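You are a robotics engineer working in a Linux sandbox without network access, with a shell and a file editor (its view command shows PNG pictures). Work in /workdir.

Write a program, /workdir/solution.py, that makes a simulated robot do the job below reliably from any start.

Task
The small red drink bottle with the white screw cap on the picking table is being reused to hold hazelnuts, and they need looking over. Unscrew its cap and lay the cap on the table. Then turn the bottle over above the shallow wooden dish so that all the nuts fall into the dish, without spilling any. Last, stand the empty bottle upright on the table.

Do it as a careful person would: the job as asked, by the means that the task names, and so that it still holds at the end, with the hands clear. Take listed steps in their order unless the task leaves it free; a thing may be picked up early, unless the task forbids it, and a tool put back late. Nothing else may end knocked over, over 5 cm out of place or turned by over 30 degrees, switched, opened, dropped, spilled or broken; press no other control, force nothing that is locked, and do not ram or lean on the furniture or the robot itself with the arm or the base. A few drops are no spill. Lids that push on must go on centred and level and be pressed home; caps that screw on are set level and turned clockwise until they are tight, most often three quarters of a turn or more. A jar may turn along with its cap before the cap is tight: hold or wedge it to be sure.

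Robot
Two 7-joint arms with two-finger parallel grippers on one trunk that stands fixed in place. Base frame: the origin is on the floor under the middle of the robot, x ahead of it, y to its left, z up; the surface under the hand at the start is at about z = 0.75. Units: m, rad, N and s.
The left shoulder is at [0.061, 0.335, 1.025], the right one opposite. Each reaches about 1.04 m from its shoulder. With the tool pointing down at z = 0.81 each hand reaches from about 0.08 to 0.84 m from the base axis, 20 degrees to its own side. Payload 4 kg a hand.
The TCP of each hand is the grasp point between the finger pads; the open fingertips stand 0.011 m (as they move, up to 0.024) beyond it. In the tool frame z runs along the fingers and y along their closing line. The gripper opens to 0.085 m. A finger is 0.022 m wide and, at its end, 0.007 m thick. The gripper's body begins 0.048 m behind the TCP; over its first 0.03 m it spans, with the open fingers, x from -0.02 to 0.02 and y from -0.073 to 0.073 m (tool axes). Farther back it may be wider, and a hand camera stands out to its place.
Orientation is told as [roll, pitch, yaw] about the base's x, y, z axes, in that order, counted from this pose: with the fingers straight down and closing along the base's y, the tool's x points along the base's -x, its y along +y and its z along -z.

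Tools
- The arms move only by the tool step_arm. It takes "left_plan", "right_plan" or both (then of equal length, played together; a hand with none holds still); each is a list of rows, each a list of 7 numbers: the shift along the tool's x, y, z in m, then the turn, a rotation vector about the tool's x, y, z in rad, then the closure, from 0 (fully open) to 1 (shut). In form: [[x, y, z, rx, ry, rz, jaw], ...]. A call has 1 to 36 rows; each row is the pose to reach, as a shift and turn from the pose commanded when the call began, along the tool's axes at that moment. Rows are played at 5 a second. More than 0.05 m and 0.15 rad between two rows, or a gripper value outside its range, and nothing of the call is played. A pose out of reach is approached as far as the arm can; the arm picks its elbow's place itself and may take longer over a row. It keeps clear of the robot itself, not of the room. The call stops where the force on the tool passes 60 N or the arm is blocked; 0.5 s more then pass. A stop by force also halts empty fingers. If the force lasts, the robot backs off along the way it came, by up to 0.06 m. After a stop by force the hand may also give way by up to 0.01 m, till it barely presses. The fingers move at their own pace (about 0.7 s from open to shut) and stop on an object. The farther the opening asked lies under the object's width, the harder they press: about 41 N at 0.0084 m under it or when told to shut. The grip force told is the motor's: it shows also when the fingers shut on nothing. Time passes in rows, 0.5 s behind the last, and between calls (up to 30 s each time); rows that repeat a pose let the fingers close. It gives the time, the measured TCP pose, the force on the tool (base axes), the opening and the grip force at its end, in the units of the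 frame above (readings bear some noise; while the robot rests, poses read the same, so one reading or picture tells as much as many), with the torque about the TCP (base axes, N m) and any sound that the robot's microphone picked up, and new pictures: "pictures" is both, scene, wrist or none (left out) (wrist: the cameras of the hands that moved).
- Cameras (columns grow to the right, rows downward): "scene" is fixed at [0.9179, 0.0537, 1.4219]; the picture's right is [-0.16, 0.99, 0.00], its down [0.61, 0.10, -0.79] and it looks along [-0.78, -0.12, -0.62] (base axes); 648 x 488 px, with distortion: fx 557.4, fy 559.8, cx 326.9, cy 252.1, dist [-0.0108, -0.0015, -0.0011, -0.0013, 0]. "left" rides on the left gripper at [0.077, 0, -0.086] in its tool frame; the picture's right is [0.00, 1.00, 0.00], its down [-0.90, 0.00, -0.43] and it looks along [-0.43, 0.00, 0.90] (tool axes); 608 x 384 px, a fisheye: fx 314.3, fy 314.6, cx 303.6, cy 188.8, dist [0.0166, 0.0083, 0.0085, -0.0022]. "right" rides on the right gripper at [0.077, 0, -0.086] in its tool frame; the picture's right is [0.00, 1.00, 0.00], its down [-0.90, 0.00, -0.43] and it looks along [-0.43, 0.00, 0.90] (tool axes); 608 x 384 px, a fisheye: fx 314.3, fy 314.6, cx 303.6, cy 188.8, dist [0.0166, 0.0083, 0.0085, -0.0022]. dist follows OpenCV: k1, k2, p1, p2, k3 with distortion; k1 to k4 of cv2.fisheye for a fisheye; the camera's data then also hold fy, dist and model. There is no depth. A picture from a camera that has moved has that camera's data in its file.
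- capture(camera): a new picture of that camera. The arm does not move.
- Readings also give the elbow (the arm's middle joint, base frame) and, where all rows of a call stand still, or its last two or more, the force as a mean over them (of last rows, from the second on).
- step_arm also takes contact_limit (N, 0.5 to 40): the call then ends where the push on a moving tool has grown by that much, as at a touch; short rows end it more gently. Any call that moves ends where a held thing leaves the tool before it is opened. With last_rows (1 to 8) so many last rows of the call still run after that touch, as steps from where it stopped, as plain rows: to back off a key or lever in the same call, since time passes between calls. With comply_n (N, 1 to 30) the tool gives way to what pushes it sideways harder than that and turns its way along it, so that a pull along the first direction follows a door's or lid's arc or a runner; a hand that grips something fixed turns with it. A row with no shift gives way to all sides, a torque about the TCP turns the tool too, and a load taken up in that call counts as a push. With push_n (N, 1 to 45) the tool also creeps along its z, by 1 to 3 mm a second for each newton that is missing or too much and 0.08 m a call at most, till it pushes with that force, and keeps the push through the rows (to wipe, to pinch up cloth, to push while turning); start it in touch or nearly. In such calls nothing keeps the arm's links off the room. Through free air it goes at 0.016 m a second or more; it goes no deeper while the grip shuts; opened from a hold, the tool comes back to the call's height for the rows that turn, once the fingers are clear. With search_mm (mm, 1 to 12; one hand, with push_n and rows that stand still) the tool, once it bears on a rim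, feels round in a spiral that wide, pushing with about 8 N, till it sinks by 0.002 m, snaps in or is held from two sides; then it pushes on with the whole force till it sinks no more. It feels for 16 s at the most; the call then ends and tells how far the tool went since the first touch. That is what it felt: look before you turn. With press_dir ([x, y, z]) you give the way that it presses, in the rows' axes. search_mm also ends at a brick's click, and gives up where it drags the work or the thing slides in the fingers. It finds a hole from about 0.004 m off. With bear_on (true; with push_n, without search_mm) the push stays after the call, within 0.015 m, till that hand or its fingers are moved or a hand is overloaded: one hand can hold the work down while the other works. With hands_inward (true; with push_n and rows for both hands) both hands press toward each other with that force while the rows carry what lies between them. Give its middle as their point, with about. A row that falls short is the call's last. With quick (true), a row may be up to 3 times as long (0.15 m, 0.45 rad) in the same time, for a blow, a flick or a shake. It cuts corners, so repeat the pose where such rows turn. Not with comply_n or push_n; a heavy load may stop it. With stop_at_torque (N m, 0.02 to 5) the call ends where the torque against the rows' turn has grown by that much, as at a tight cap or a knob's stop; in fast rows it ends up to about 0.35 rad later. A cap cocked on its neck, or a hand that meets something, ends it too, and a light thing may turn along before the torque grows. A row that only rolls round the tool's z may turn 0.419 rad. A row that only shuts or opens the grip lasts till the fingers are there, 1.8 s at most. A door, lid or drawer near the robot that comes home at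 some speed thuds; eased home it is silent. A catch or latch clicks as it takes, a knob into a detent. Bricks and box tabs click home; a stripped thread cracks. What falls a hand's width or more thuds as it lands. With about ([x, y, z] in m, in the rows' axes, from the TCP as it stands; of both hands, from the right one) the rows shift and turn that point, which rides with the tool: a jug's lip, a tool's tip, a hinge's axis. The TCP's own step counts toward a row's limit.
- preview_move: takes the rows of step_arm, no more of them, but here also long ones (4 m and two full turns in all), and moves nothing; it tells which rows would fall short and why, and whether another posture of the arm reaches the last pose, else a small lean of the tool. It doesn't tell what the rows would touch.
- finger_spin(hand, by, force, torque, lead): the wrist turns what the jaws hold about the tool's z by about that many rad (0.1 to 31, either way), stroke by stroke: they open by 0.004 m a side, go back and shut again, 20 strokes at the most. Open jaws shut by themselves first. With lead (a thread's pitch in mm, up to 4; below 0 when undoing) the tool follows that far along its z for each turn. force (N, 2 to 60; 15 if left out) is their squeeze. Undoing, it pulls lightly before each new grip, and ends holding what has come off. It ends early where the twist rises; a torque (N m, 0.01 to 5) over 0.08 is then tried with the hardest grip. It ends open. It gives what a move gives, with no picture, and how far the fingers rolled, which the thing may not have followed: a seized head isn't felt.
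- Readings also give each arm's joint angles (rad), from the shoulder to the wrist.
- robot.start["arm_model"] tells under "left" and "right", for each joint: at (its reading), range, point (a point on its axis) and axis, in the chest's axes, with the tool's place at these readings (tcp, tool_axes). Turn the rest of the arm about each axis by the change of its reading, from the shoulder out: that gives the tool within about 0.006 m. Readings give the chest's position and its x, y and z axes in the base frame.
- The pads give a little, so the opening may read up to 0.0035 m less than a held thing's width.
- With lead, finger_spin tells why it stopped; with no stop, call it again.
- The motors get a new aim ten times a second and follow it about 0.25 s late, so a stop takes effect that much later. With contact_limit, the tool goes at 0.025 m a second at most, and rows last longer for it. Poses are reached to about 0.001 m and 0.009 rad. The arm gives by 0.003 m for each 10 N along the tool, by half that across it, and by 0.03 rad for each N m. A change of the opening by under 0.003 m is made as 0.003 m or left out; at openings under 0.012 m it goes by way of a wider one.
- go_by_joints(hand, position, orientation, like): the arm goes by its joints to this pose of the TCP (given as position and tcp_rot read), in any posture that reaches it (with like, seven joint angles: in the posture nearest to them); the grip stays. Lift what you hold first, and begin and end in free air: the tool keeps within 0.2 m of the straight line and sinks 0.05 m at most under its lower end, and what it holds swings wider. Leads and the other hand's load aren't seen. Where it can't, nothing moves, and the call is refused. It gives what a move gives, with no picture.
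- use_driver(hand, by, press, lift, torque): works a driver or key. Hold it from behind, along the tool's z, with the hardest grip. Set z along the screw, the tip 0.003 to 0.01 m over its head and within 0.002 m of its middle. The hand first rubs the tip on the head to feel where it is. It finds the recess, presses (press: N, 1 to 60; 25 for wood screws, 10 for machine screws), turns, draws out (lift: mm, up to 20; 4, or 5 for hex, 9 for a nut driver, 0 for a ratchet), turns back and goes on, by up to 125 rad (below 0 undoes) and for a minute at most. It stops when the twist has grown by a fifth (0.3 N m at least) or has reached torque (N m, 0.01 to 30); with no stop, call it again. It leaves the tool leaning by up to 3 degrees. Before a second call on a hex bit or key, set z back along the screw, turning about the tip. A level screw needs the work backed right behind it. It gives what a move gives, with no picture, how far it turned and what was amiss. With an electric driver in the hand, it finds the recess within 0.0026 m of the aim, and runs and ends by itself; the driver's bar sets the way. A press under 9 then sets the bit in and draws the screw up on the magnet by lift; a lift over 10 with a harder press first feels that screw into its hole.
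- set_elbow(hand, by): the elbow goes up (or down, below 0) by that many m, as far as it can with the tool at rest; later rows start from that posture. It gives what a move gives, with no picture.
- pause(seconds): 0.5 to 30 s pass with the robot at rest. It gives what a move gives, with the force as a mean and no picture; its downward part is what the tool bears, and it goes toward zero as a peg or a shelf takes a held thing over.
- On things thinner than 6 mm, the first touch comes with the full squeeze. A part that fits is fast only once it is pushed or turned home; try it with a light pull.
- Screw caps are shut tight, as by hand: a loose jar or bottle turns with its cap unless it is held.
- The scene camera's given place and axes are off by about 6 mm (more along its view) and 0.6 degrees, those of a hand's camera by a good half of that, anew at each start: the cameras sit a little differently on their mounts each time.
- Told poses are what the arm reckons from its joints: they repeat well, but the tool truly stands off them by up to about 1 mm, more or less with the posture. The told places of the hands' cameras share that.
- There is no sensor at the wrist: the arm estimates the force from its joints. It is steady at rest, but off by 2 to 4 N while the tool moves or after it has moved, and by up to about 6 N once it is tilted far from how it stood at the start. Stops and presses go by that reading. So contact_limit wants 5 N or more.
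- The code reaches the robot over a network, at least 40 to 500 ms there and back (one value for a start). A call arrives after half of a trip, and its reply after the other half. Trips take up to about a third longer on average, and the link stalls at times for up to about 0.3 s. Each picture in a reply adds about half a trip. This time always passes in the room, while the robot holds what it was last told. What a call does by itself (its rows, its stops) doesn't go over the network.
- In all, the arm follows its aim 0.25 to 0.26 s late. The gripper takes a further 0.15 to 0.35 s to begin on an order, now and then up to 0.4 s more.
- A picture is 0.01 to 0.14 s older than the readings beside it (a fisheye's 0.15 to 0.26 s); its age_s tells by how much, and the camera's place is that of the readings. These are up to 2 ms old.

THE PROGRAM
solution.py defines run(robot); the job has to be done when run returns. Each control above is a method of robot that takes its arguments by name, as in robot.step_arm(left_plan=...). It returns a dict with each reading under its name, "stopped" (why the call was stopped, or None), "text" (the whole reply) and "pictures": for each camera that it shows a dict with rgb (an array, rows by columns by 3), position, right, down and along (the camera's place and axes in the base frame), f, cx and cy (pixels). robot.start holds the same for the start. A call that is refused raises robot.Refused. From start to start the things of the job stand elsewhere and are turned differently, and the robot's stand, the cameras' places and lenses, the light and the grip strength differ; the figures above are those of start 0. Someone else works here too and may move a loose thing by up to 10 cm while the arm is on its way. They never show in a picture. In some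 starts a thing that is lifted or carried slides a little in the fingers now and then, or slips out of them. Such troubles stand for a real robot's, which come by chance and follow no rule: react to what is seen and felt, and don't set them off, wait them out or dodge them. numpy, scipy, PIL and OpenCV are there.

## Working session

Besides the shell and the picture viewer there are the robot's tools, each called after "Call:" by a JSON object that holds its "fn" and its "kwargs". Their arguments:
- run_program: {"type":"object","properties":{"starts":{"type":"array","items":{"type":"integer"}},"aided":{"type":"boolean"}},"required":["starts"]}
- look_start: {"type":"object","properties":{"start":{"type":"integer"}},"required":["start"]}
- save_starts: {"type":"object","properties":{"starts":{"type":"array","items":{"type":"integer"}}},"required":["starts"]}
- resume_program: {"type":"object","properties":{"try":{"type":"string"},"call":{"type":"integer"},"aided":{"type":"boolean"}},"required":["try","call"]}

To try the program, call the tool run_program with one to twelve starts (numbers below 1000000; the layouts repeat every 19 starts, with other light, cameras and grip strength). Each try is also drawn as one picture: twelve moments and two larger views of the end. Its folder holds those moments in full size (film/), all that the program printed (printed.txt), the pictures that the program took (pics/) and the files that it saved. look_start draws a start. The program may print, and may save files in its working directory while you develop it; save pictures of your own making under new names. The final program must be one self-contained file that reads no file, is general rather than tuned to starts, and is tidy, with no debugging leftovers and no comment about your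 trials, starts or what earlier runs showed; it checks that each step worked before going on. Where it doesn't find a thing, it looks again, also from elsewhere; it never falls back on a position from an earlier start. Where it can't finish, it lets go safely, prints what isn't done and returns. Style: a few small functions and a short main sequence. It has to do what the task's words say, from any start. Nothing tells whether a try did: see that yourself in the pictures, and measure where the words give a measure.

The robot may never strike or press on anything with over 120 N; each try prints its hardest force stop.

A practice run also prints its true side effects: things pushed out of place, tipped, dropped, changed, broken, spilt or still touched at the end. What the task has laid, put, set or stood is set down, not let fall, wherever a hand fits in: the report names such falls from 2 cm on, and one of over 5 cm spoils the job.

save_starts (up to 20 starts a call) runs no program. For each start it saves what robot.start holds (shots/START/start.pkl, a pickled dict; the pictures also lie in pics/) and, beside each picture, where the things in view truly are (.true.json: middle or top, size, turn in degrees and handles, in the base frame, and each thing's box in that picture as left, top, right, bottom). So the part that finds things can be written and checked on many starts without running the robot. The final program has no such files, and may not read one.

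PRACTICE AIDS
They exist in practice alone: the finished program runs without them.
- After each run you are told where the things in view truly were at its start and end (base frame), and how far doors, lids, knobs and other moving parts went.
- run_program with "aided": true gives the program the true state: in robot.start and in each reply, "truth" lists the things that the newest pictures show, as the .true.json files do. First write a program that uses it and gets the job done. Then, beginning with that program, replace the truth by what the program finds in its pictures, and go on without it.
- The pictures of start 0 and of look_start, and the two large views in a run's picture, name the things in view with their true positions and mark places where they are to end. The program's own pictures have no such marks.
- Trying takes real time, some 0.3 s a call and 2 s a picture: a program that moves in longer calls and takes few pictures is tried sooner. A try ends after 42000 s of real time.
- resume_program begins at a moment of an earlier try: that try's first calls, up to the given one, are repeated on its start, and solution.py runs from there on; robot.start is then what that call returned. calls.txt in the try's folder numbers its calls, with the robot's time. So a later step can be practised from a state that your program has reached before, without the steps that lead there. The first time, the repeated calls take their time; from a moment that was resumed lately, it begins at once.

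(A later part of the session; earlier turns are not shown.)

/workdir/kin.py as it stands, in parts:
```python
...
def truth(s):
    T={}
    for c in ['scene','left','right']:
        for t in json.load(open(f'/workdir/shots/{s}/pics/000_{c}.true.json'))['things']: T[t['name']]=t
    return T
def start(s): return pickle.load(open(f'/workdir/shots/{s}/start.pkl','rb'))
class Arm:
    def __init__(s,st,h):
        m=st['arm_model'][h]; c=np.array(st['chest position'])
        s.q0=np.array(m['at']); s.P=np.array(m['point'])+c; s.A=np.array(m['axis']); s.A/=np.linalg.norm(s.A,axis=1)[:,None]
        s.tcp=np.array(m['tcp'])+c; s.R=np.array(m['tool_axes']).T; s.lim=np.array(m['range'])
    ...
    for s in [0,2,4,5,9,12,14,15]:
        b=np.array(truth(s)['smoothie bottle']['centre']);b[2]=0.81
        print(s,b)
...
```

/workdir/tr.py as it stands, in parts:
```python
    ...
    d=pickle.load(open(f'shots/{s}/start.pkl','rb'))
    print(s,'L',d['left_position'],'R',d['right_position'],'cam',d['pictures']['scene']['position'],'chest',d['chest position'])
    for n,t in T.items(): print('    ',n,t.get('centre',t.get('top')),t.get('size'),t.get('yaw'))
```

View /workdir/view/a.png

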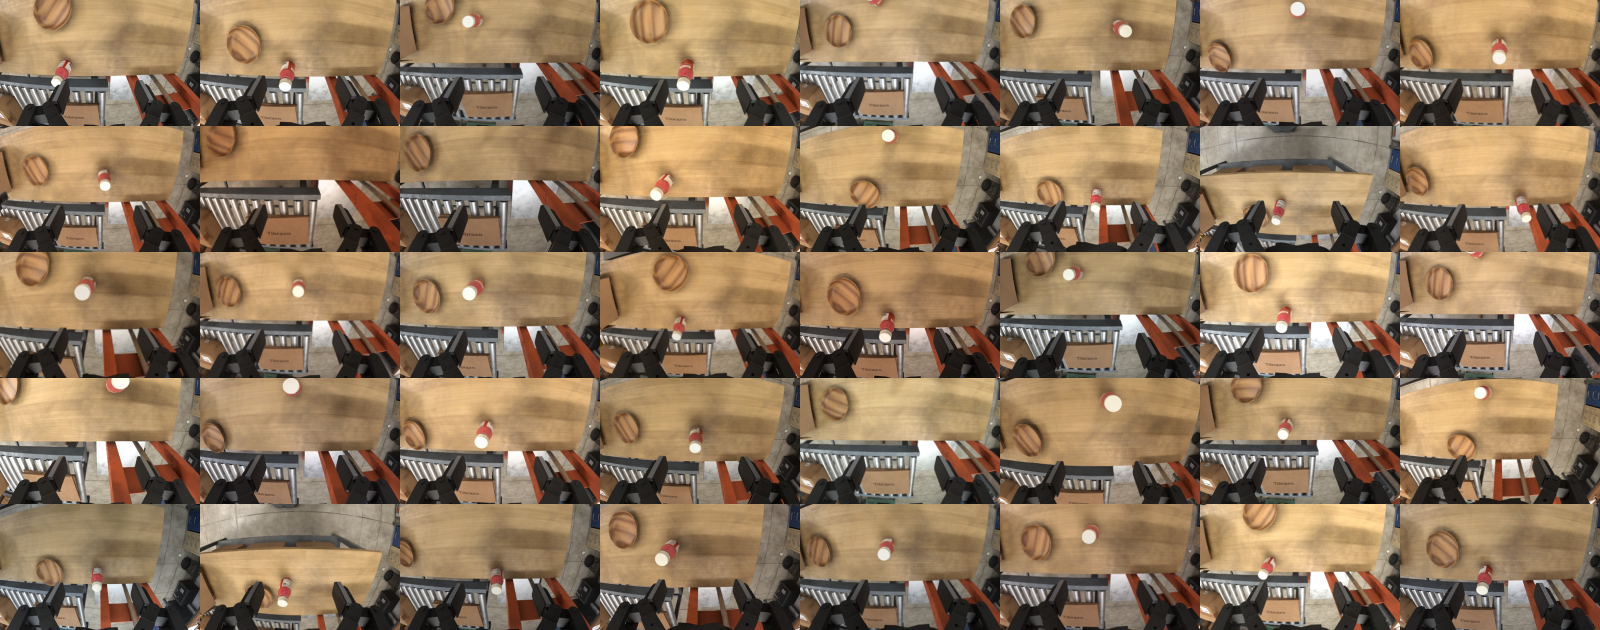

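```bash
cd /workdir; cat > vis0.py <<'E'
from kin import *
import cv2
def project(pic,P):
    v=(np.asarray(P)-pic['position'])@np.c_[pic['right'],pic['down'],pic['along']]
    r=np.hypot(v[...,0],v[...,1])+1e-9; t=np.arctan2(r,v[...,2])
    s=t*np.polyval([*pic['dist'][::-1],1],t*t)/r
    return np.stack([pic['cx']+pic['f']*s*v[...,0],pic['cy']+pic['fy']*s*v[...,1]],-1)
def load(f):
    p=json.load(open(f[:-4]+'.json'));p={k:(np.array(v) if isinstance(v,list) else v) for k,v in p.items()};p['rgb']=cv2.imread(f)[...,::-1].copy();return p
E
python3 - <<'E'
from vis0 import *
S={}
def samp(pic,P):
    uv=np.round(project(pic,np.atleast_2d(P))).astype(int); ok=(uv[:,0]>3)&(uv[:,0]<604)&(uv[:,1]>3)&(uv[:,1]<235)
    if ok.mean()<0.9: return None
    c=cv2.blur(pic['rgb'],(3,3))[uv[ok,1],uv[ok,0]].astype(float)+1
    return np.median(np.c_[np.log(c[:,0]/c[:,1]),np.log(c[:,1]/c[:,2]),np.log(c[:,1])],0)
for s in range(59):
    T=truth(s);st=start(s)
    b=np.array(T['smoothie bottle']['centre']);d=np.array(T['walnut dish']['centre']);t=np.array(T['picking table']['top'])
    for c in('left','right'):
        pic=st['pictures'][c]
        im=pic['rgb'][:150,100:508].reshape(-1,3).astype(float)+1
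        ref=np.median(np.c_[np.log(im[:,0]/im[:,1]),np.log(im[:,1]/im[:,2]),np.log(im[:,1])],0)
        if s%19==14: continue
        S.setdefault('ref',[]).append(ref)
        v=pic['position']-b;v[2]=0;n=np.linalg.norm(v);v/=n
        a=np.arange(24)*np.pi/12;rg=np.c_[np.cos(a),np.sin(a),0*a]
        for k,P in dict(cap=[b[0],b[1],.901],pink=b+v*.026+[0,0,.026] if n>.12 else [9,9,-9],dish=d+rg*.07+[0,0,.01],around=d+rg*.11-[0,0,.015],tab=t+[0.05,0.5,0],carton=T.get('cafe order carton right flap',{}).get('centre',[0,9,9]),lift=t+[.275,.4,.1]).items():
            x=samp(pic,P)
            if x is not None: S.setdefault(k,[]).append(x-ref); S.setdefault(k+'_abs',[]).append(x)
for k,v in S.items():
    v=np.array(v);print(k.ljust(11),len(v),'min',v.min(0),'med',np.median(v,0),'max',v.max(0))
# profile
p=load('runs/003_start18/pics/003_left.png');p2=load('runs/003_start18/pics/004_left.png');p3=load('runs/004_start18/pics/016_left.png')
out=[]
for q in(p,p2,p3):
    b=np.array([.415,.092,.75]);v=b-q['position'];v[2]=0;v/=np.linalg.norm(v);w=np.cross(v,[0,0,1])
    h,x=np.meshgrid(np.arange(.16,-.01,-.00025),np.arange(-.04,.04,.00025),indexing='ij')
    uv=project(q,b+h[...,None]*[0,0,1]+x[...,None]*w).astype(np.float32)
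    im=cv2.remap(q['rgb'],uv[...,0],uv[...,1],cv2.INTER_CUBIC)
    for k in range(0,17): cv2.line(im,(0,k*40),(30,k*40),(0,255,0));cv2.putText(im,str(160-k*10),(0,k*40),0,.4,(255,255,0))
    for k in range(0,9): cv2.line(im,(k*40,660),(k*40,680),(0,255,0))
    out.append(im)
cv2.imwrite('view/a.png',np.hstack(out)[...,::-1])
E
```

```text
ref         112 min [0.138 0.277 4.564] med [0.206 0.356 4.966] max [0.311 0.432 5.342]
cap         68 min [-0.279 -0.422  0.203] med [-0.193 -0.286  0.504] max [-0.138 -0.214  0.865]
cap_abs     68 min [-0.031 -0.004  5.283] med [0.008 0.051 5.497] max [0.082 0.158 5.545]
pink        76 min [ 0.492 -0.468 -1.086] med [ 0.729 -0.386 -0.651] max [ 0.911 -0.169 -0.351]
pink_abs    76 min [ 0.681 -0.147  3.892] med [ 0.958 -0.014  4.311] max [1.119 0.17  4.663]
tab         91 min [-0.19  -0.328 -0.596] med [ 0.042  0.044 -0.293] max [0.147 0.096 0.509]
tab_abs     91 min [0.02  0.008 4.304] med [0.244 0.395 4.691] max [0.368 0.484 5.513]
carton      56 min [-0.004 -0.06  -0.473] med [ 0.073 -0.021 -0.28 ] max [0.101 0.009 0.   ]
carton_abs  56 min [0.199 0.267 4.419] med [0.291 0.329 4.644] max [0.362 0.418 4.844]
dish        72 min [ 0.041  0.006 -0.577] med [ 0.137  0.055 -0.375] max [ 0.164  0.106 -0.014]
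dish_abs    72 min [0.275 0.309 4.311] med [0.346 0.398 4.603] max [0.424 0.497 4.98 ]
around      56 min [-0.08  -0.055 -0.312] med [-0.004 -0.008 -0.04 ] max [0.031 0.036 0.318]
around_abs  56 min [0.122 0.238 4.63 ] med [0.211 0.343 4.905] max [0.272 0.411 5.349]
lift        1 min [-0.191 -0.337  0.2  ] med [-0.191 -0.337  0.2  ] max [-0.191 -0.337  0.2  ]
lift_abs    1 min [-0.01  -0.024  5.347] med [-0.01  -0.024  5.347] max [-0.01  -0.024  5.347]
```

View /workdir/view/a.png

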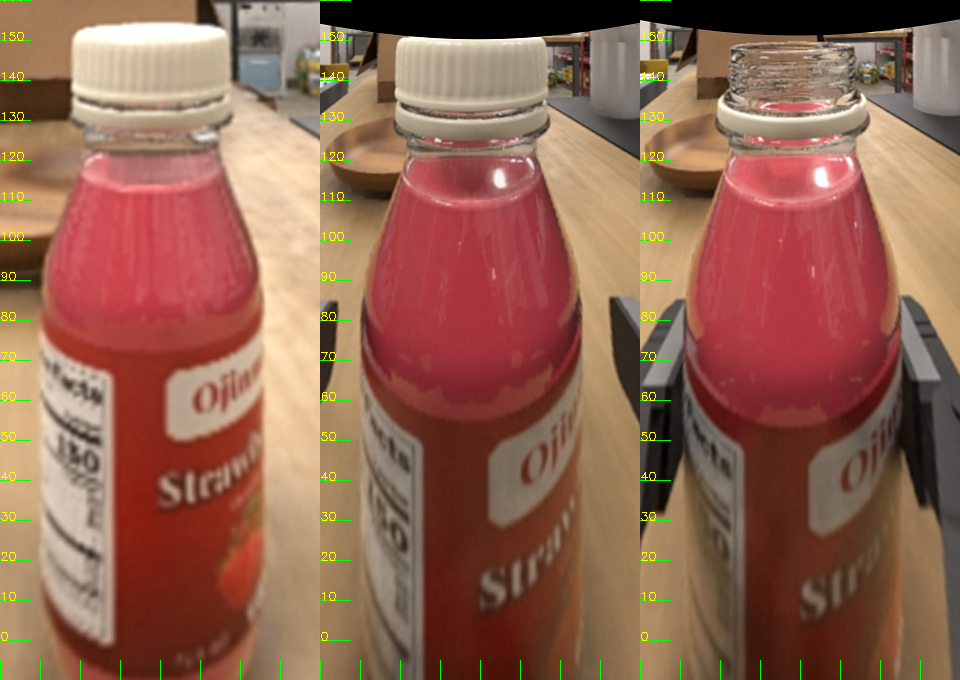

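```bash
cd /workdir; cat > p1_head.py <<'E'
"""Unscrew the bottle, pour its hazelnuts into the dish and stand it on the table again.

The left hand holds the bottle from the side, the right hand works the cap and watches.
"""
import cv2
import numpy as np
from scipy.optimize import minimize
from scipy.spatial.transform import Rotation

UP = np.array([0.0, 0.0, 1.0])
TABLE_Z = 0.75
SHOULDER = {"left": np.array([0.06, 0.335]), "right": np.array([0.06, -0.335])}

# The things, in m. Outlines are (radius, height above the bottle's foot).
BODY = [(0.025, 0.002), (0.027, 0.01), (0.027, 0.085), (0.024, 0.102), (0.018, 0.118)]
COLLAR = [(0.0195, 0.129), (0.0195, 0.135)]
CAP = [(0.0195, 0.129), (0.0203, 0.137), (0.0203, 0.149), (0.018, 0.151)]
MOUTH_HEIGHT, CAP_TOP, CAP_HEIGHT = 0.148, 0.151, 0.015
BODY_WIDTH, CAP_WIDTH = 0.053, 0.0405
DISH_RADIUS, DISH_HEIGHT = 0.084, 0.031

# Cells of the map of the table.
CELL = 0.002
MAP = np.stack(np.meshgrid(np.arange(0.1, 1.0, CELL), np.arange(-0.7, 0.7, CELL), indexing="ij"), -1)


class Failed(Exception):
    """A step did not work."""


# ---------------------------------------------------------------- geometry

def unit(v):
    return v / np.linalg.norm(v)


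def distance(a, b):
    """Distance in the plane of the table."""
    return np.linalg.norm(np.asarray(a)[..., :2] - np.asarray(b)[..., :2], axis=-1)


def above(xy, height=0.0):
    return np.array([xy[0], xy[1], TABLE_Z + height])


def turn(vector):
    return Rotation.from_rotvec(vector).as_matrix()


def rings(outline, foot, axis):
    """Points on a round thing with this outline."""
    a = unit(np.cross(axis, [0.31, 0.73, 0.61]))
    t = np.linspace(0, 2 * np.pi, 32, endpoint=False)[:, None]
    circle = np.cos(t) * a + np.sin(t) * np.cross(axis, a)
    return np.vstack([foot + h * axis + r * circle for r, h in outline])


E
cat > p2_see.py <<'E'
# ---------------------------------------------------------------- seeing

def camera_axes(pic):
    return np.column_stack([pic["right"], pic["down"], pic["along"]])


def project(pic, points):
    """Pixels of base-frame points in a hand camera's fisheye picture."""
    v = (points - pic["position"]) @ camera_axes(pic)
    r = np.hypot(v[..., :1], v[..., 1:2]) + 1e-9
    angle = np.arctan2(r, v[..., 2:])
    bent = angle * np.polyval([*pic["dist"][::-1], 1.0], np.minimum(angle, 1.5) ** 2)
    return v[..., :2] * bent / r * [pic["f"], pic["fy"]] + [pic["cx"], pic["cy"]]


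def on_level(pic, pixel, height):
    """Where the ray through a pixel meets the level at this height above the table."""
    lens = np.array([[pic["f"], 0, pic["cx"]], [0, pic["fy"], pic["cy"]], [0, 0, 1]])
    flat = cv2.fisheye.undistortPoints(np.array([[pixel]], float), lens, np.array(pic["dist"], float))
    ray = camera_axes(pic) @ [*flat[0, 0], 1.0]
    return pic["position"] + ray * (TABLE_Z + height - pic["position"][2]) / min(ray[2], -1e-3)


def top_view(pic, height, cells=MAP):
    """The picture laid onto the map's cells at this height above the table."""
    points = np.dstack([cells, np.full(cells.shape[:2], TABLE_Z + height)])
    return cv2.remap(pic["rgb"], project(pic, points).astype(np.float32), None, cv2.INTER_LINEAR)


def tints(rgb):
    """Logarithms of red over green, of green over blue and of green."""
    r, g, b = cv2.split(np.log(cv2.GaussianBlur(rgb.astype(np.float32), (0, 0), 0.8) + 2))
    return r - g, g - b, g


def red_mask(rgb):
    rg, gb, g = tints(rgb)
    return (rg > 0.55) & (gb < 0.3 * rg) & (rg + g > 4.0)


def white_mask(rgb):
    rg, gb, g = tints(rgb)
    return (abs(rg) < 0.15) & (gb > -0.06) & (gb < 0.22) & (rg + gb < 0.32) & (g > np.median(g))


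def wood_mask(rgb):
    rg, gb, g = tints(rgb)
    return (rg > 0.04) & (rg < 0.55) & (gb > 0.17) & (g > 3.3)


def silhouette(pic, points):
    mask = np.zeros(pic["rgb"].shape[:2], np.uint8)
    corners = np.clip(project(pic, points), -2000, 2000) * 16
    cv2.fillConvexPoly(mask, cv2.convexHull(corners.astype(np.int32)), 1, shift=4)
    return mask


def fit_bottle(pic, pose_of, guess, top):
    """Fit the red body and the white top to the picture; pose_of(values) gives foot and axis.

    Returns the values, and the shares of the body and of the top that have their colour.
    """
    red, white = (m(pic["rgb"]).astype(np.float32) for m in (red_mask, white_mask))

    def areas(values):
        lid = silhouette(pic, rings(top, *pose_of(values)))
        body = cv2.subtract(silhouette(pic, rings(BODY, *pose_of(values))), lid)
        return [(cv2.mean(colour, m)[0], cv2.countNonZero(m)) for colour, m in ((red, body), (white, lid))]

    def misfit(values):
        (reds, body), (whites, lid) = areas(values)
        return (0.3 - reds) * body + (0.6 - whites) * lid

    values = np.array(guess, float)
    for step in (0.015, 0.004):
        simplex = values + step * np.eye(len(values) + 1, len(values))
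        options = {"initial_simplex": simplex, "xatol": 2e-4, "fatol": np.inf}
        values = minimize(misfit, values, method="Nelder-Mead", options=options).x
    return values, *(share for share, _ in areas(values))


def blobs(mask, least):
    """Middles of the mask's patches, the largest first."""
    _, _, stats, middles = cv2.connectedComponentsWithStats(mask.astype(np.uint8))
    return [middles[i] for i in 1 + np.argsort(-stats[1:, 4]) if stats[i, 4] >= least]


def find_bottle(pic, top=CAP):
    """Place of the upright bottle on the table, or None."""
    for pixel in blobs(red_mask(pic["rgb"]), 60)[:4]:
        guess = on_level(pic, pixel, 0.08)[:2]
        if (guess > MAP[0, 0]).all() and (guess < MAP[-1, -1]).all():
            xy, reds, whites = fit_bottle(pic, lambda v: (above(v), UP), guess, top)
            if reds > 0.4 and whites > 0.6:
                return xy
    return None


def find_dish(pic):
    """Middle of the dish, a disc of wood that is redder than the wood around it, or None."""
    view = top_view(pic, DISH_HEIGHT - 0.003)
    tint = cv2.GaussianBlur(tints(view)[0], (0, 0), 1.0)
    tint[~wood_mask(view)] = np.nan
    score = np.zeros(tint.shape, np.float32)
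    angles = np.linspace(0, 2 * np.pi, 40, endpoint=False)
    for way in np.column_stack([np.cos(angles), np.sin(angles)]):
        inner, outer = (np.roll(tint, np.rint(-way * (DISH_RADIUS + d) / CELL).astype(int), (0, 1))
                        for d in (-0.006, 0.006))
        score += np.nan_to_num(np.clip((inner - outer) / 0.1, -1, 1)) / len(angles)
    score = cv2.GaussianBlur(score, (0, 0), 1.5)
    best = np.unravel_index(score.argmax(), score.shape)
    find_dish.score = score[best], score[distance(MAP, MAP[best]) > 0.08].max()
    return MAP[best] if score[best] > 0.45 else None


E
cat > t_see.py <<'E'
from kin import *
import time,cv2
exec(open('p1_head.py').read()+open('p2_see.py').read())
EB=[];ED=[];t0=time.time()
for s in range(59):
    st=start(s)
    for c in('left','right'):
        T={t['name']:t for t in json.load(open(f'shots/{s}/pics/000_{c}.true.json'))['things']};A=truth(s)
        pic=st['pictures'][c];b=find_bottle(pic);d=find_dish(pic)
        eb=None if b is None else b-A['smoothie bottle']['centre'][:2]; ed=None if d is None else d-A['walnut dish']['centre'][:2]
        bb=T.get('lid',{}).get('box');db=T.get('walnut dish',{}).get('box')
        vis=lambda q:q is not None and q[0]>0 and q[2]<608 and q[1]>-5 and q[3]<245
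        if eb is not None: EB.append(eb)
        if ed is not None: ED.append([*ed,*find_dish.score])
        if (eb is None and vis(bb)) or (eb is not None and np.linalg.norm(eb)>0.011): print(s,c,'bottle',eb,bb)
        if (ed is None and vis(db)) or (ed is not None and np.linalg.norm(ed)>0.012): print(s,c,'dish',ed,db,np.array(find_dish.score))
EB=np.array(EB);ED=np.array(ED);print(len(EB),EB.mean(0),EB.std(0),len(ED),ED.mean(0),ED.std(0),ED.min(0),ED.max(0),(time.time()-t0)/118)
E
python3 t_see.py
```

```text
2 left bottle None [224, 45, 263, 84]
5 left bottle None [320, 83, 358, 122]
5 right bottle [0.002 0.032] [584, 102, 612, 135]
6 left bottle None [258, 3, 304, 48]
7 left dish [-0.012  0.008] [25, 111, 105, 212] [0.616 0.194]
14 right bottle [0.004 0.013] [495, 282, 527, 313]
15 left dish [-0.01   0.009] [7, 138, 72, 223] [0.638 0.19 ]
16 left bottle None [206, 110, 250, 154]
16 right bottle [0.003 0.011] [527, 206, 561, 245]
17 left bottle None [192, 42, 248, 96]
18 left bottle None [209, 90, 252, 135]
21 left bottle None [188, 46, 229, 86]
22 right bottle [0.011 0.005] [509, 225, 540, 259]
24 left bottle None [361, 73, 402, 115]
25 left bottle None [275, 6, 319, 49]
26 left bottle None [281, 154, 323, 196]
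27 left bottle None [304, 164, 336, 199]
28 right bottle [-0.012  0.006] [547, -10, 592, 41]
30 left bottle None [153, 189, 191, 228]
30 left dish [0.005 0.013] [15, -38, 136, 108] [0.567 0.279]
31 left bottle None [248, 10, 288, 49]
32 left dish [-0.009  0.009] [111, 165, 193, 248] [0.658 0.212]
32 right bottle [0.007 0.009] [515, 214, 543, 245]
33 right dish [-0.008 -0.009] [333, 244, 408, 314] [0.549 0.218]
35 left bottle None [226, 97, 276, 148]
36 left bottle None [281, 101, 318, 139]
40 left bottle None [190, 49, 230, 89]
44 left bottle None [250, -1, 302, 49]
45 left dish [-0.014  0.01 ] [8, 125, 82, 222] [0.598 0.196]
46 left bottle None [271, 193, 308, 229]
48 left bottle None [317, 50, 373, 105]
49 left bottle None [236, 154, 270, 187]
50 left bottle None [224, 26, 265, 65]
53 left dish [-0.002  0.015] [-17, 103, 49, 193] [0.536 0.108]
55 left bottle None [236, 132, 276, 172]
56 left bottle None [247, 77, 293, 122]
57 right bottle [0.01  0.008] [433, 209, 465, 243]
81 [0.001 0.001] [0.004 0.006] 114 [-0.002  0.001  0.75   0.22 ] [0.004 0.004 0.15  0.049] [-0.014 -0.009  0.46   0.094] [0.009 0.015 0.958 0.359] 0.12033185918452376
```

```bash
cd /workdir; cat > t2.py <<'E'
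from kin import *
import time,cv2
exec(open('p1_head.py').read()+open('p2_see.py').read())
out=[]
for s,c in [(2,'left'),(5,'left'),(6,'left'),(16,'left'),(18,'left'),(26,'left'),(30,'left'),(48,'left'),(5,'right'),(14,'right')]:
    pic=start(s)['pictures'][c];b=np.array(truth(s)['smoothie bottle']['centre'])
    xy,r,w=fit_bottle(pic,lambda v:(above(v),UP),b[:2]+0.01,CAP);print(s,xy-b[:2],round(r,2),round(w,2))
    u,v=project(pic,b+[0,0,.03]).astype(int)
    m=np.dstack([red_mask(pic['rgb']),white_mask(pic['rgb']),white_mask(pic['rgb'])]).astype(np.uint8)*200
    for o in(BODY,CAP): cv2.drawContours(m,cv2.findContours(silhouette(pic,rings(o,above(xy),UP)),0,1)[0],-1,(255,255,0))
    crop=lambda im:cv2.resize(np.pad(im,((50,50),(50,50),(0,0)))[v+10:v+90,u+10:u+90],(160,160),interpolation=0)
    out.append(np.vstack([crop(pic['rgb']),crop(m)]))
cv2.imwrite('view/a.png',np.hstack(out)[...,::-1])
E
python3 t2.py
```

```text
2 [ 0.001 -0.   ] 0.14 0.95
5 [-0.002 -0.001] 0.12 0.98
6 [-0.004 -0.   ] 0.0 0.94
16 [-0.002 -0.004] 0.36 1.0
18 [-0.002 -0.001] 0.33 0.92
26 [-0.002 -0.005] 0.37 0.95
30 [0.005 0.002] 0.38 0.71
48 [ 0.005 -0.002] 0.04 0.96
5 [0.002 0.032] 0.44 0.86
14 [0.004 0.012] 0.58 0.87
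```

View /workdir/view/a.png

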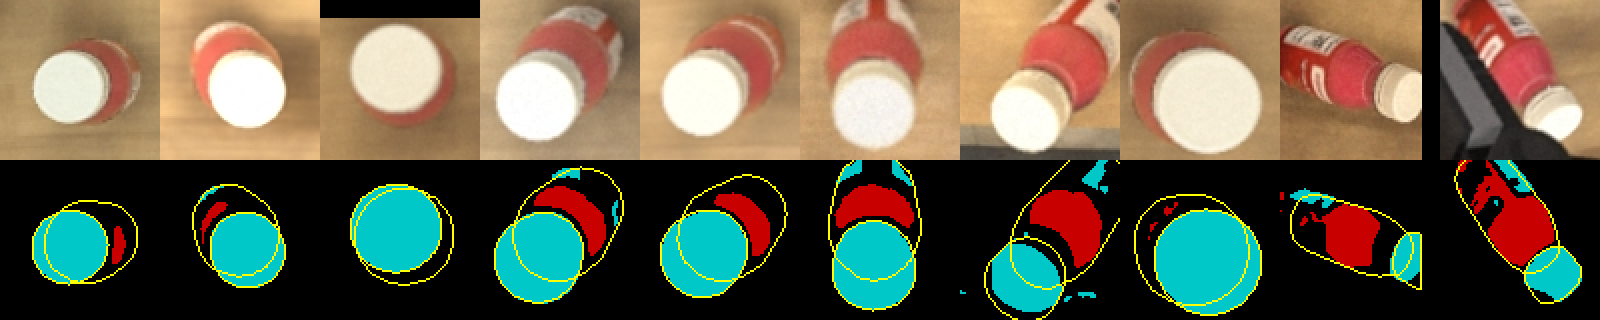

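```bash
cd /workdir; python3 - <<'E'
s=open('p2_see.py').read()
a=s.index('def red_mask');b=s.index('def silhouette')
s=s[:a]+'''def red_mask(rgb):
    rg, gb, g = tints(rgb)
    return (rg > 0.4) & (gb < 0.5 * rg) & (rg + g > 3.9)


def wood_mask(rgb):
    rg, gb, g = tints(rgb)
    return (rg > 0.04) & (rg < 0.55) & (gb > 0.17) & (g > 3.3)


def white_mask(rgb):
    """Pixels that are brighter and much paler than the wood in the picture."""
    rg, gb, g = tints(rgb)
    wood = wood_mask(rgb) | (g == g.max())
    return (rg + gb < 0.6 * np.median((rg + gb)[wood])) & (g > np.median(g[wood]) - 0.1)


'''+s[b:]
a=s.index('def find_bottle');b=s.index('def find_dish')
s=s[:a]+'''def on_table(pic, xy, radius):
    """Whether the picture shows mostly wood round this place on the table."""
    pixels = project(pic, rings([(radius, 0)], above(xy), UP)).astype(np.float32)
    return cv2.remap(wood_mask(pic["rgb"]).astype(np.float32), pixels[None], None, cv2.INTER_NEAREST).mean() > 0.3


def find_bottle(pic, top=CAP):
    """Place of the upright bottle on the table, or None."""
    for pixel in blobs(red_mask(pic["rgb"]), 40):
        guess = on_level(pic, pixel, 0.09)[:2]
        if (guess > MAP[0, 0]).all() and (guess < MAP[-1, -1]).all() and on_table(pic, guess, 0.06):
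            xy, reds, whites = fit_bottle(pic, lambda v: (above(v), UP), guess, top)
            find_bottle.score = reds, whites
            if reds > 0.25 and whites > 0.7:
                return xy
    return None


'''+s[b:]
open('p2_see.py','w').write(s)
s=open('t_see.py').read().replace("EB.append(eb)","EB.append([*eb,*find_bottle.score])").replace("EB.std(0),","EB.std(0),EB.min(0),").replace(">0.012",">0.017").replace("eb,bb)","eb,bb,np.array(find_bottle.score))")
open('t_see.py','w').write(s)
E
python3 t_see.py; python3 t2.py >/dev/null
```

```text
7 right bottle [0.004 0.01 ] [594, 166, 621, 200] [0.599 0.954]
16 right bottle [0.003 0.011] [527, 206, 561, 245] [0.712 0.986]
45 left dish [-0.014  0.01 ] [8, 125, 82, 222] [0.598 0.196]
57 right bottle [0.01  0.008] [433, 209, 465, 243] [0.534 0.994]
108 [-0.    0.    0.6   0.96] [0.003 0.004 0.086 0.043] [-0.007 -0.007  0.344  0.707] 114 [-0.002  0.001  0.75   0.22 ] [0.004 0.004 0.15  0.049] [-0.014 -0.009  0.46   0.094] [0.009 0.015 0.958 0.359] 0.13339131767466916
```

View /workdir/view/a.png

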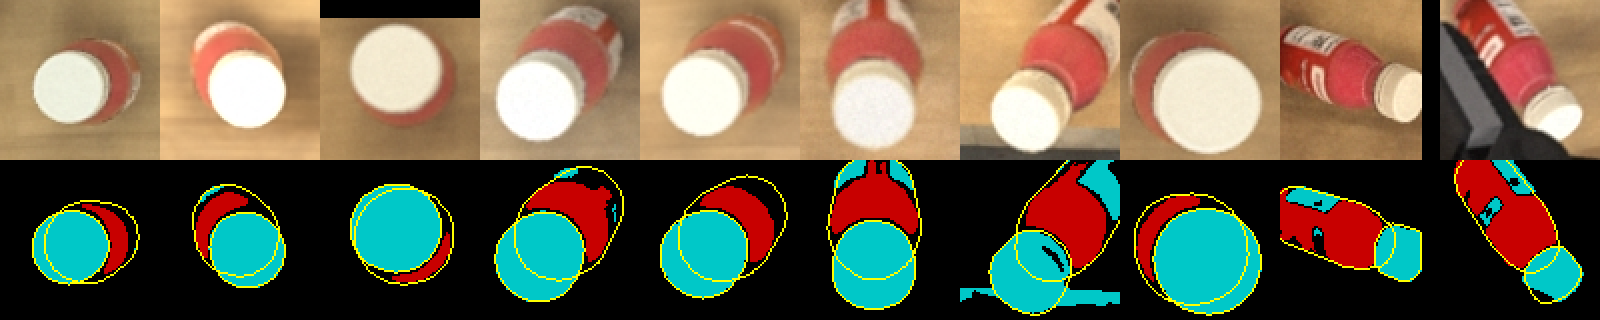

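```bash
cd /workdir; cat >> p2_see.py <<'E'
def bare_table(pic, dish):
    """Cells of the map that have the colour of the table beside the dish."""
    view = top_view(pic, 0.0)
    rg, gb, _ = tints(view)
    wood = wood_mask(view)
    beside = wood & (abs(distance(MAP, dish) - 0.15) < 0.04)
    hue = cv2.medianBlur(rg - gb, 5)
    return wood & (hue < np.median(hue[beside]) + 0.05) if beside.any() else beside


def room_on(table):
    """For each cell, how far the largest stretch of bare table reaches round it."""
    table = cv2.medianBlur(table.astype(np.uint8), 7)
    table = cv2.morphologyEx(table, cv2.MORPH_OPEN, np.ones((15, 15), np.uint8))
    _, labels, stats, _ = cv2.connectedComponentsWithStats(table)
    largest = labels == 1 + stats[1:, 4].argmax() if len(stats) > 1 else table
    return CELL * cv2.distanceTransform(np.pad(largest.astype(np.uint8), 1), cv2.DIST_L2, 5)[1:-1, 1:-1]


def dish_changed(before, after, dish):
    """Whether two pictures from one place differ inside the dish by as much as a nut."""
    cells = dish + np.stack(np.mgrid[-0.07:0.07:0.001, -0.07:0.07:0.001], -1)
    a, b = (cv2.GaussianBlur(tints(top_view(p, 0.015, cells))[2], (0, 0), 1.0) for p in (before, after))
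    change = abs(a - b - np.median(a - b))[distance(cells, dish) < 0.07]
    dish_changed.score = [int((change > t).sum()) for t in (0.05, 0.08, 0.12, 0.2)]
    return (change > 0.12).sum() > 15


E
cat > p3_move.py <<'E'
# ---------------------------------------------------------------- moving

class Hand:
    """One arm, moved by poses in the base frame."""

    def __init__(self, robot, name):
        self.robot, self.name, self.jaw = robot, name, 0.0
        self.read(robot.start)

    def read(self, reply):
        self.pos = np.array(reply[self.name + "_position"])
        self.rot = Rotation.from_euler("xyz", reply[self.name + "_tcp_rot"]).as_matrix() @ np.diag([-1, 1, -1])
        self.width = reply[self.name + "_width"]
        return reply["stopped"]

    def look(self):
        return self.robot.capture(camera=self.name)["pictures"][self.name]

    def play(self, poses, **options):
        """Go through the poses; returns why the arm stopped on the way, or None."""
        for first in range(0, len(poses), 36):
            rows = [[*(pos - self.pos) @ self.rot, *Rotation.from_matrix(self.rot.T @ rot).as_rotvec(), self.jaw]
                    for pos, rot in poses[first:first + 36]]
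            stopped = self.read(self.robot.step_arm(**{self.name + "_plan": rows}, **options))
            if stopped:
                return stopped
        return None

    def follow(self, waypoints, step=0.035, swing=0.11, **options):
        """Go in straight lines through (position, rotation) waypoints and check the arrival."""
        poses = [(self.pos, self.rot)]
        for pos, rot in waypoints:
            start, start_rot = poses[-1]
            angle = Rotation.from_matrix(rot @ start_rot.T).as_rotvec()
            count = int(max(np.linalg.norm(pos - start) / step, np.linalg.norm(angle) / swing)) + 1
            poses += [(start + (pos - start) * t, turn(angle * t) @ start_rot) for t in np.arange(1, count + 1) / count]
        stopped = self.play(poses[1:], **options)
        if "contact_limit" not in options and (stopped or np.linalg.norm(poses[-1][0] - self.pos) > 0.01):
            raise Failed(f"the {self.name} hand did not arrive: {stopped or 'out of reach'}")
        return stopped

    def move(self, pos, rot=None, **options):
        return self.follow([(pos, self.rot if rot is None else rot)], **options)

    def rise(self, height, **options):
        self.move(above(self.pos, max(height, self.pos[2] - TABLE_Z)), **options)

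    def grip(self, opening):
        self.jaw = 1 - opening / 0.085
        self.play([(self.pos, self.rot)] * 2)

    def holds(self, width):
        return self.jaw == 1 and abs(self.width - width) < 0.006


def downward(yaw=0.0):
    return turn(yaw * UP) @ np.diag([-1, 1, -1])


def sideways(heading, pitch, roll=0.0):
    """Fingers along the heading and pitched down, with the camera on top until it is rolled."""
    ahead = np.array([np.cos(heading), np.sin(heading), 0])
    return np.column_stack([UP, np.cross(ahead, UP), ahead]) @ turn([0, -pitch, 0]) @ turn([0, 0, -roll])


def heading_to(xy, wrist_reach=0.44):
    """Heading in which the left hand comes to a place with its wrist this far from the shoulder."""
    way, hand = xy[:2] - SHOULDER["left"], 0.305
    far = np.linalg.norm(way)
    corner = np.arccos(np.clip((far ** 2 + hand ** 2 - wrist_reach ** 2) / (2 * far * hand), -0.5, 0.9))
    return np.arctan2(way[1], way[0]) - corner


def look_at(hand, xy, height=0.38, aside=0.0):
    """A picture of this place from above, leaning over where it is far away."""
    way = xy + [0, aside] - SHOULDER[hand.name]
    eye = above(SHOULDER[hand.name] + unit(way) * np.clip(np.linalg.norm(way), 0.3, 0.5), height)
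    along = unit(above(xy) - eye)
    across = unit(np.cross(along, [-1, 0, 0]))
    hand.rise(0.25)
    hand.move(eye, np.column_stack([np.cross(across, along), across, along]))
    return hand.look()


E
cat > p4_job.py <<'E'
# ---------------------------------------------------------------- the job

GRIP_HEIGHT, GRIP_PITCH = 0.068, np.radians(12)
CAP_GRIP_HEIGHT = 0.158
# Corners of the left gripper's fingers, linkage, camera and wrist, in its tool frame.
GRIPPER = [([-0.012, -0.04, -0.03], [0.012, 0.04, 0.022]), ([-0.02, -0.068, -0.09], [0.02, 0.068, -0.03]),
           ([0.055, -0.022, -0.11], [0.1, 0.022, -0.065]), ([-0.065, -0.025, -0.13], [0, 0.025, -0.08]),
           ([0, -0.047, -0.2], [0.085, 0.047, -0.15]), ([-0.04, -0.04, -0.35], [0.04, 0.04, -0.1])]


class Job:
    def __init__(self, robot):
        self.robot = robot
        self.left, self.right = Hand(robot, "left"), Hand(robot, "right")
        self.bottle = self.dish = self.cap = self.room = None
        self.foot = self.axis = None

    def search(self, hand, find, what, near=None):
        side = 1 if hand is self.left else -1
        places = [(0.45, 0.15 * side), (0.62, 0.1 * side), (0.3, 0.1 * side), (0.45, 0.3 * side), (0.7, 0.2 * side)]
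        for xy in ([] if near is None else [near]) + places:
            found = find(look_at(hand, np.array(xy)))
            if found is not None:
                return found
        raise Failed(f"the {what} was not found")

    def survey(self):
        self.bottle = self.search(self.left, find_bottle, "bottle")
        self.dish = self.search(self.right, find_dish, "dish")
        pics = [self.left.look(), self.right.look(), *(self.robot.start["pictures"][h] for h in SHOULDER)]
        self.room = room_on(np.any([bare_table(pic, self.dish) for pic in pics], axis=0))

    def free_spot(self, wish, allowed, what):
        for margin in (0.09, 0.07, 0.05, 0.035):
            cells = MAP[allowed & (self.room > margin)]
            if len(cells):
                return cells[distance(cells, wish).argmin()]
        raise Failed(f"no free place for the {what}")

    def clear_of_dish(self, xy):
        return (distance(xy, self.dish) > 0.16) & (distance(xy + [0, 0.09], self.dish) > 0.16)

    def take_bottle(self):
        left = self.left
        for _ in range(5):
            rot = sideways(heading_to(self.bottle), GRIP_PITCH)
            for back, lift in ((0.13, 0.14), (0.11, 0.05), (0.09, 0), (0.055, 0), (0, 0)):
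                left.move(above(self.bottle, GRIP_HEIGHT + lift) - back * rot[:, 2], rot, step=0.035 if lift else 0.015)
                seen = find_bottle(left.look())
                self.note("approach", seen)
                if seen is None or distance(seen, self.bottle) > 0.02:
                    break
                self.bottle = seen if back else self.bottle
            else:
                left.grip(0)
                if left.holds(BODY_WIDTH):
                    self.foot, self.axis = (above(self.bottle) - left.pos) @ left.rot, UP @ left.rot
                    return
            self.let_go_of_bottle()
            self.bottle = seen if seen is not None else self.search(left, find_bottle, "bottle", self.bottle)
        raise Failed("the bottle could not be taken")

    def let_go_of_bottle(self):
        left = self.left
        left.grip(0.085)
        if left.pos[2] < TABLE_Z + 0.1:
            left.move(left.pos - 0.07 * left.rot[:, 2], step=0.015)
        left.rise(0.22)

    def stand_bottle(self, xy):
        left = self.left
        rot = sideways(heading_to(xy), GRIP_PITCH)
        left.follow([(above(left.pos, max(left.pos[2] - TABLE_Z, GRIP_HEIGHT + 0.05)), left.rot),
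                     (above(xy, 0.05) - rot @ self.foot, rot), (above(xy, 0.015) - rot @ self.foot, rot)], step=0.025)
        self.note("hold", left.look())
        print(left.move(above(xy, -0.01) - rot @ self.foot, step=0.003, contact_limit=6), left.pos + rot @ self.foot)
        self.bottle = xy

    def bring_within_reach(self):
        if distance(self.bottle, SHOULDER["right"]) > 0.62:
            allowed = (distance(MAP, SHOULDER["right"]) < 0.6) & self.clear_of_dish(MAP)
            self.stand_bottle(self.free_spot(self.bottle, allowed, "bottle"))

    def unscrew(self):
        right, seen = self.right, []
        right.rise(0.28)
        for yaw in (-np.pi / 2 - 1.5, -np.pi / 2 + 1.5):
            right.follow([(above(self.bottle, 0.23), downward(-np.pi / 2)), (above(self.bottle, 0.23), downward(yaw))])
            seen.append(find_bottle(right.look()))
            self.note("cap", seen[-1])
        if any(xy is None for xy in seen):
            raise Failed("the cap was not seen")
        self.bottle = np.mean(seen, axis=0)
        self.note("capmean", self.bottle)
        right.move(above(self.bottle, CAP_GRIP_HEIGHT), step=0.015)
        right.grip(0)
        if not right.holds(CAP_WIDTH):
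            raise Failed("the cap was not gripped")
        for _ in range(3):
            stopped = right.read(self.robot.finger_spin(hand="right", by=-12, force=40, torque=2, lead=-3))
            if stopped:
                break
        right.move(right.pos + 0.03 * UP, step=0.006)
        self.note("open", find_bottle(self.left.look(), COLLAR))

    def lay_cap(self):
        right = self.right
        hand_line = [self.left.pos - back * self.left.rot[:, 2] for back in (0, 0.1, 0.2, 0.3)]
        allowed = (abs(distance(MAP, SHOULDER["right"]) - 0.45) < 0.17) & (distance(MAP, self.dish) > 0.17)
        allowed &= np.all([distance(MAP, point) > 0.17 for point in hand_line], axis=0)
        self.cap = self.free_spot((self.bottle + self.dish) / 2 - [0.1, 0], allowed, "cap")
        right.follow([(above(self.cap, right.pos[2] - TABLE_Z), downward()), (above(self.cap, 0.04), downward())], step=0.025)
        print(right.move(above(self.cap, 0.012), step=0.004, contact_limit=6), right.pos)
        right.grip(0.07)
        right.rise(0.25)

    def pouring_pose(self, roll, lift=0.0):
        """Pose with the bottle rolled this far and its mouth as low over the dish as is safe."""
        wish = np.interp(self.dish[0], [0.3, 0.5], np.radians([-110, -90]))
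        heading = np.clip(wish, heading_to(self.dish, 0.58), heading_to(self.dish, 0.40))
        rot = sideways(heading, np.radians(np.interp(roll, [0, 60, 110, 180], [12, 24, 24, 3])), np.radians(roll))
        pos = above(self.dish) - 0.012 * rot @ self.axis * [1, 1, 0] - rot @ (self.foot + MOUTH_HEIGHT * self.axis)
        outline = BODY + COLLAR + [(0.018, MOUTH_HEIGHT), (0.027, 0.035), (0.027, 0.06)]
        boxes = [np.stack(np.meshgrid(*np.linspace(a, b, 5).T), -1).reshape(-1, 3) for a, b in GRIPPER]
        points = pos + np.vstack([rings(outline, self.foot, self.axis), *boxes]) @ rot.T
        floor = np.interp(distance(points, self.dish), [0.04, 0.075, 0.095, 0.11], [0.02, DISH_HEIGHT, DISH_HEIGHT, 0.012])
        return pos + ((TABLE_Z + floor - points[:, 2]).max() + 0.01 + lift) * UP, rot

    def watch_dish(self):
        pic = look_at(self.right, self.dish, 0.36, aside=-0.1)
        dish = find_dish(pic)
        self.note("dish", dish)
        self.dish = self.search(self.right, find_dish, "dish", self.dish) if dish is None else dish
        return pic

    def pour(self):
        left = self.left
        self.watch_dish()
        left.follow([(left.pos + 0.06 * UP, left.rot), self.pouring_pose(50)], step=0.025)
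        for _ in range(6):
            self.note("hold", left.look())
            before = self.right.look()
            self.note("dish", find_dish(before))
            left.follow([self.pouring_pose(roll) for roll in range(60, 101, 10)])
            left.follow([self.pouring_pose(roll) for roll in range(105, 181, 5)], swing=0.05)
            left.follow([self.pouring_pose(180, lift) for lift in (0.02, 0.005, 0.02, 0.005, 0.02)], step=0.02)
            self.note("over", left.look(), self.right.look())
            left.follow([self.pouring_pose(roll, 0.02) for roll in range(170, 59, -10)] + [self.pouring_pose(50)])
            changed = dish_changed(before, self.right.look(), self.dish)
            print("changed", dish_changed.score)
            if not changed:
                return

    def stand_empty_bottle(self):
        self.stand_bottle(self.bottle)
        self.let_go_of_bottle()
        self.note("final", find_bottle(self.left.look(), COLLAR))
        look_at(self.right, self.dish, 0.2)
        self.right.rise(0.35)

    def note(self, *a):
        pass


def run(robot):
    job = Job(robot)
    try:
        job.survey()
        job.take_bottle()
        job.bring_within_reach()
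        job.unscrew()
        job.lay_cap()
        job.pour()
        job.stand_empty_bottle()
    except Failed as why:
        print("Not done:", why)
E
cat > p5_dev.py <<'E'


# ---- development wrapper
import pickle
np.set_printoptions(precision=3, suppress=True, linewidth=170)
_run = run
class Spy:
    def __init__(s, r):
        s.r = r; s.start = r.start; s.Refused = r.Refused; s.T = {}; s.n = 0; s.low = 9; s.see(r.start)
    def see(s, rep):
        for t in rep.get('truth', []):
            o = s.T.get(t['name'])
            if o and t['name'] == 'walnut dish' and distance(o['centre'], t['centre']) > 0.002: print('## dish moved', o['centre'], t['centre'], 'call', s.n)
            s.T[t['name']] = t
        if 'left_position' in rep:
            s.last = rep; s.low = min(s.low, rep['left_elbow'][2])
    def __getattr__(s, k):
        def f(**kw):
            rep = getattr(s.r, k)(**kw); s.n += 1; s.see(rep)
            ex = [l for l in rep['text'].split('\n') if not l.startswith(('left', 'right', 'chest', 'time', 'taken', 'stops so', 'hardest', 'fingers rolled', 'strokes')) and 'as much as was asked' not in l]
            if ex and k != 'capture': print('## call', s.n, k, ex, rep.get('left_width'), rep.get('right_width'))
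            return rep
        return f
def run(robot):
    global SPY
    SPY = spy = Spy(robot)
    def note(self, tag, v=None, *a):
        b = spy.T.get('smoothie bottle')
        if b is None: return
        if isinstance(v, dict):
            h = self.left; c = (np.array(b['centre']) - h.pos) @ h.rot
            print(' ', tag, spy.n, 'slide mm', np.round(1000 * (c - self.foot - 0.074 * self.axis)), 'tilt', b['tilt'], round(np.degrees(np.arccos((h.rot @ self.axis)[2]))), 'q', np.round(spy.last['left_joint angles'], 1))
            return
        t = spy.T['walnut dish' if tag == 'dish' else 'lid' if tag.startswith('cap') else 'smoothie bottle']['centre']
        print(' ', tag, spy.n, None if v is None else np.round(1000 * (v - t[:2]), 1), np.array(find_dish.score if tag == 'dish' else find_bottle.score), t if tag == 'approach' else '')
    Job.note = note
    sv = Job.survey
    def survey(self):
        sv(self); cv2.imwrite('room.png', np.clip(self.room * 1500, 0, 255).astype(np.uint8))
    Job.survey = survey
    _run(spy)
    print('lowest elbow', spy.low)
E
cat p[1-5]_*.py > solution.py; python3 -c "import solution"
```

```text
(no output)
```

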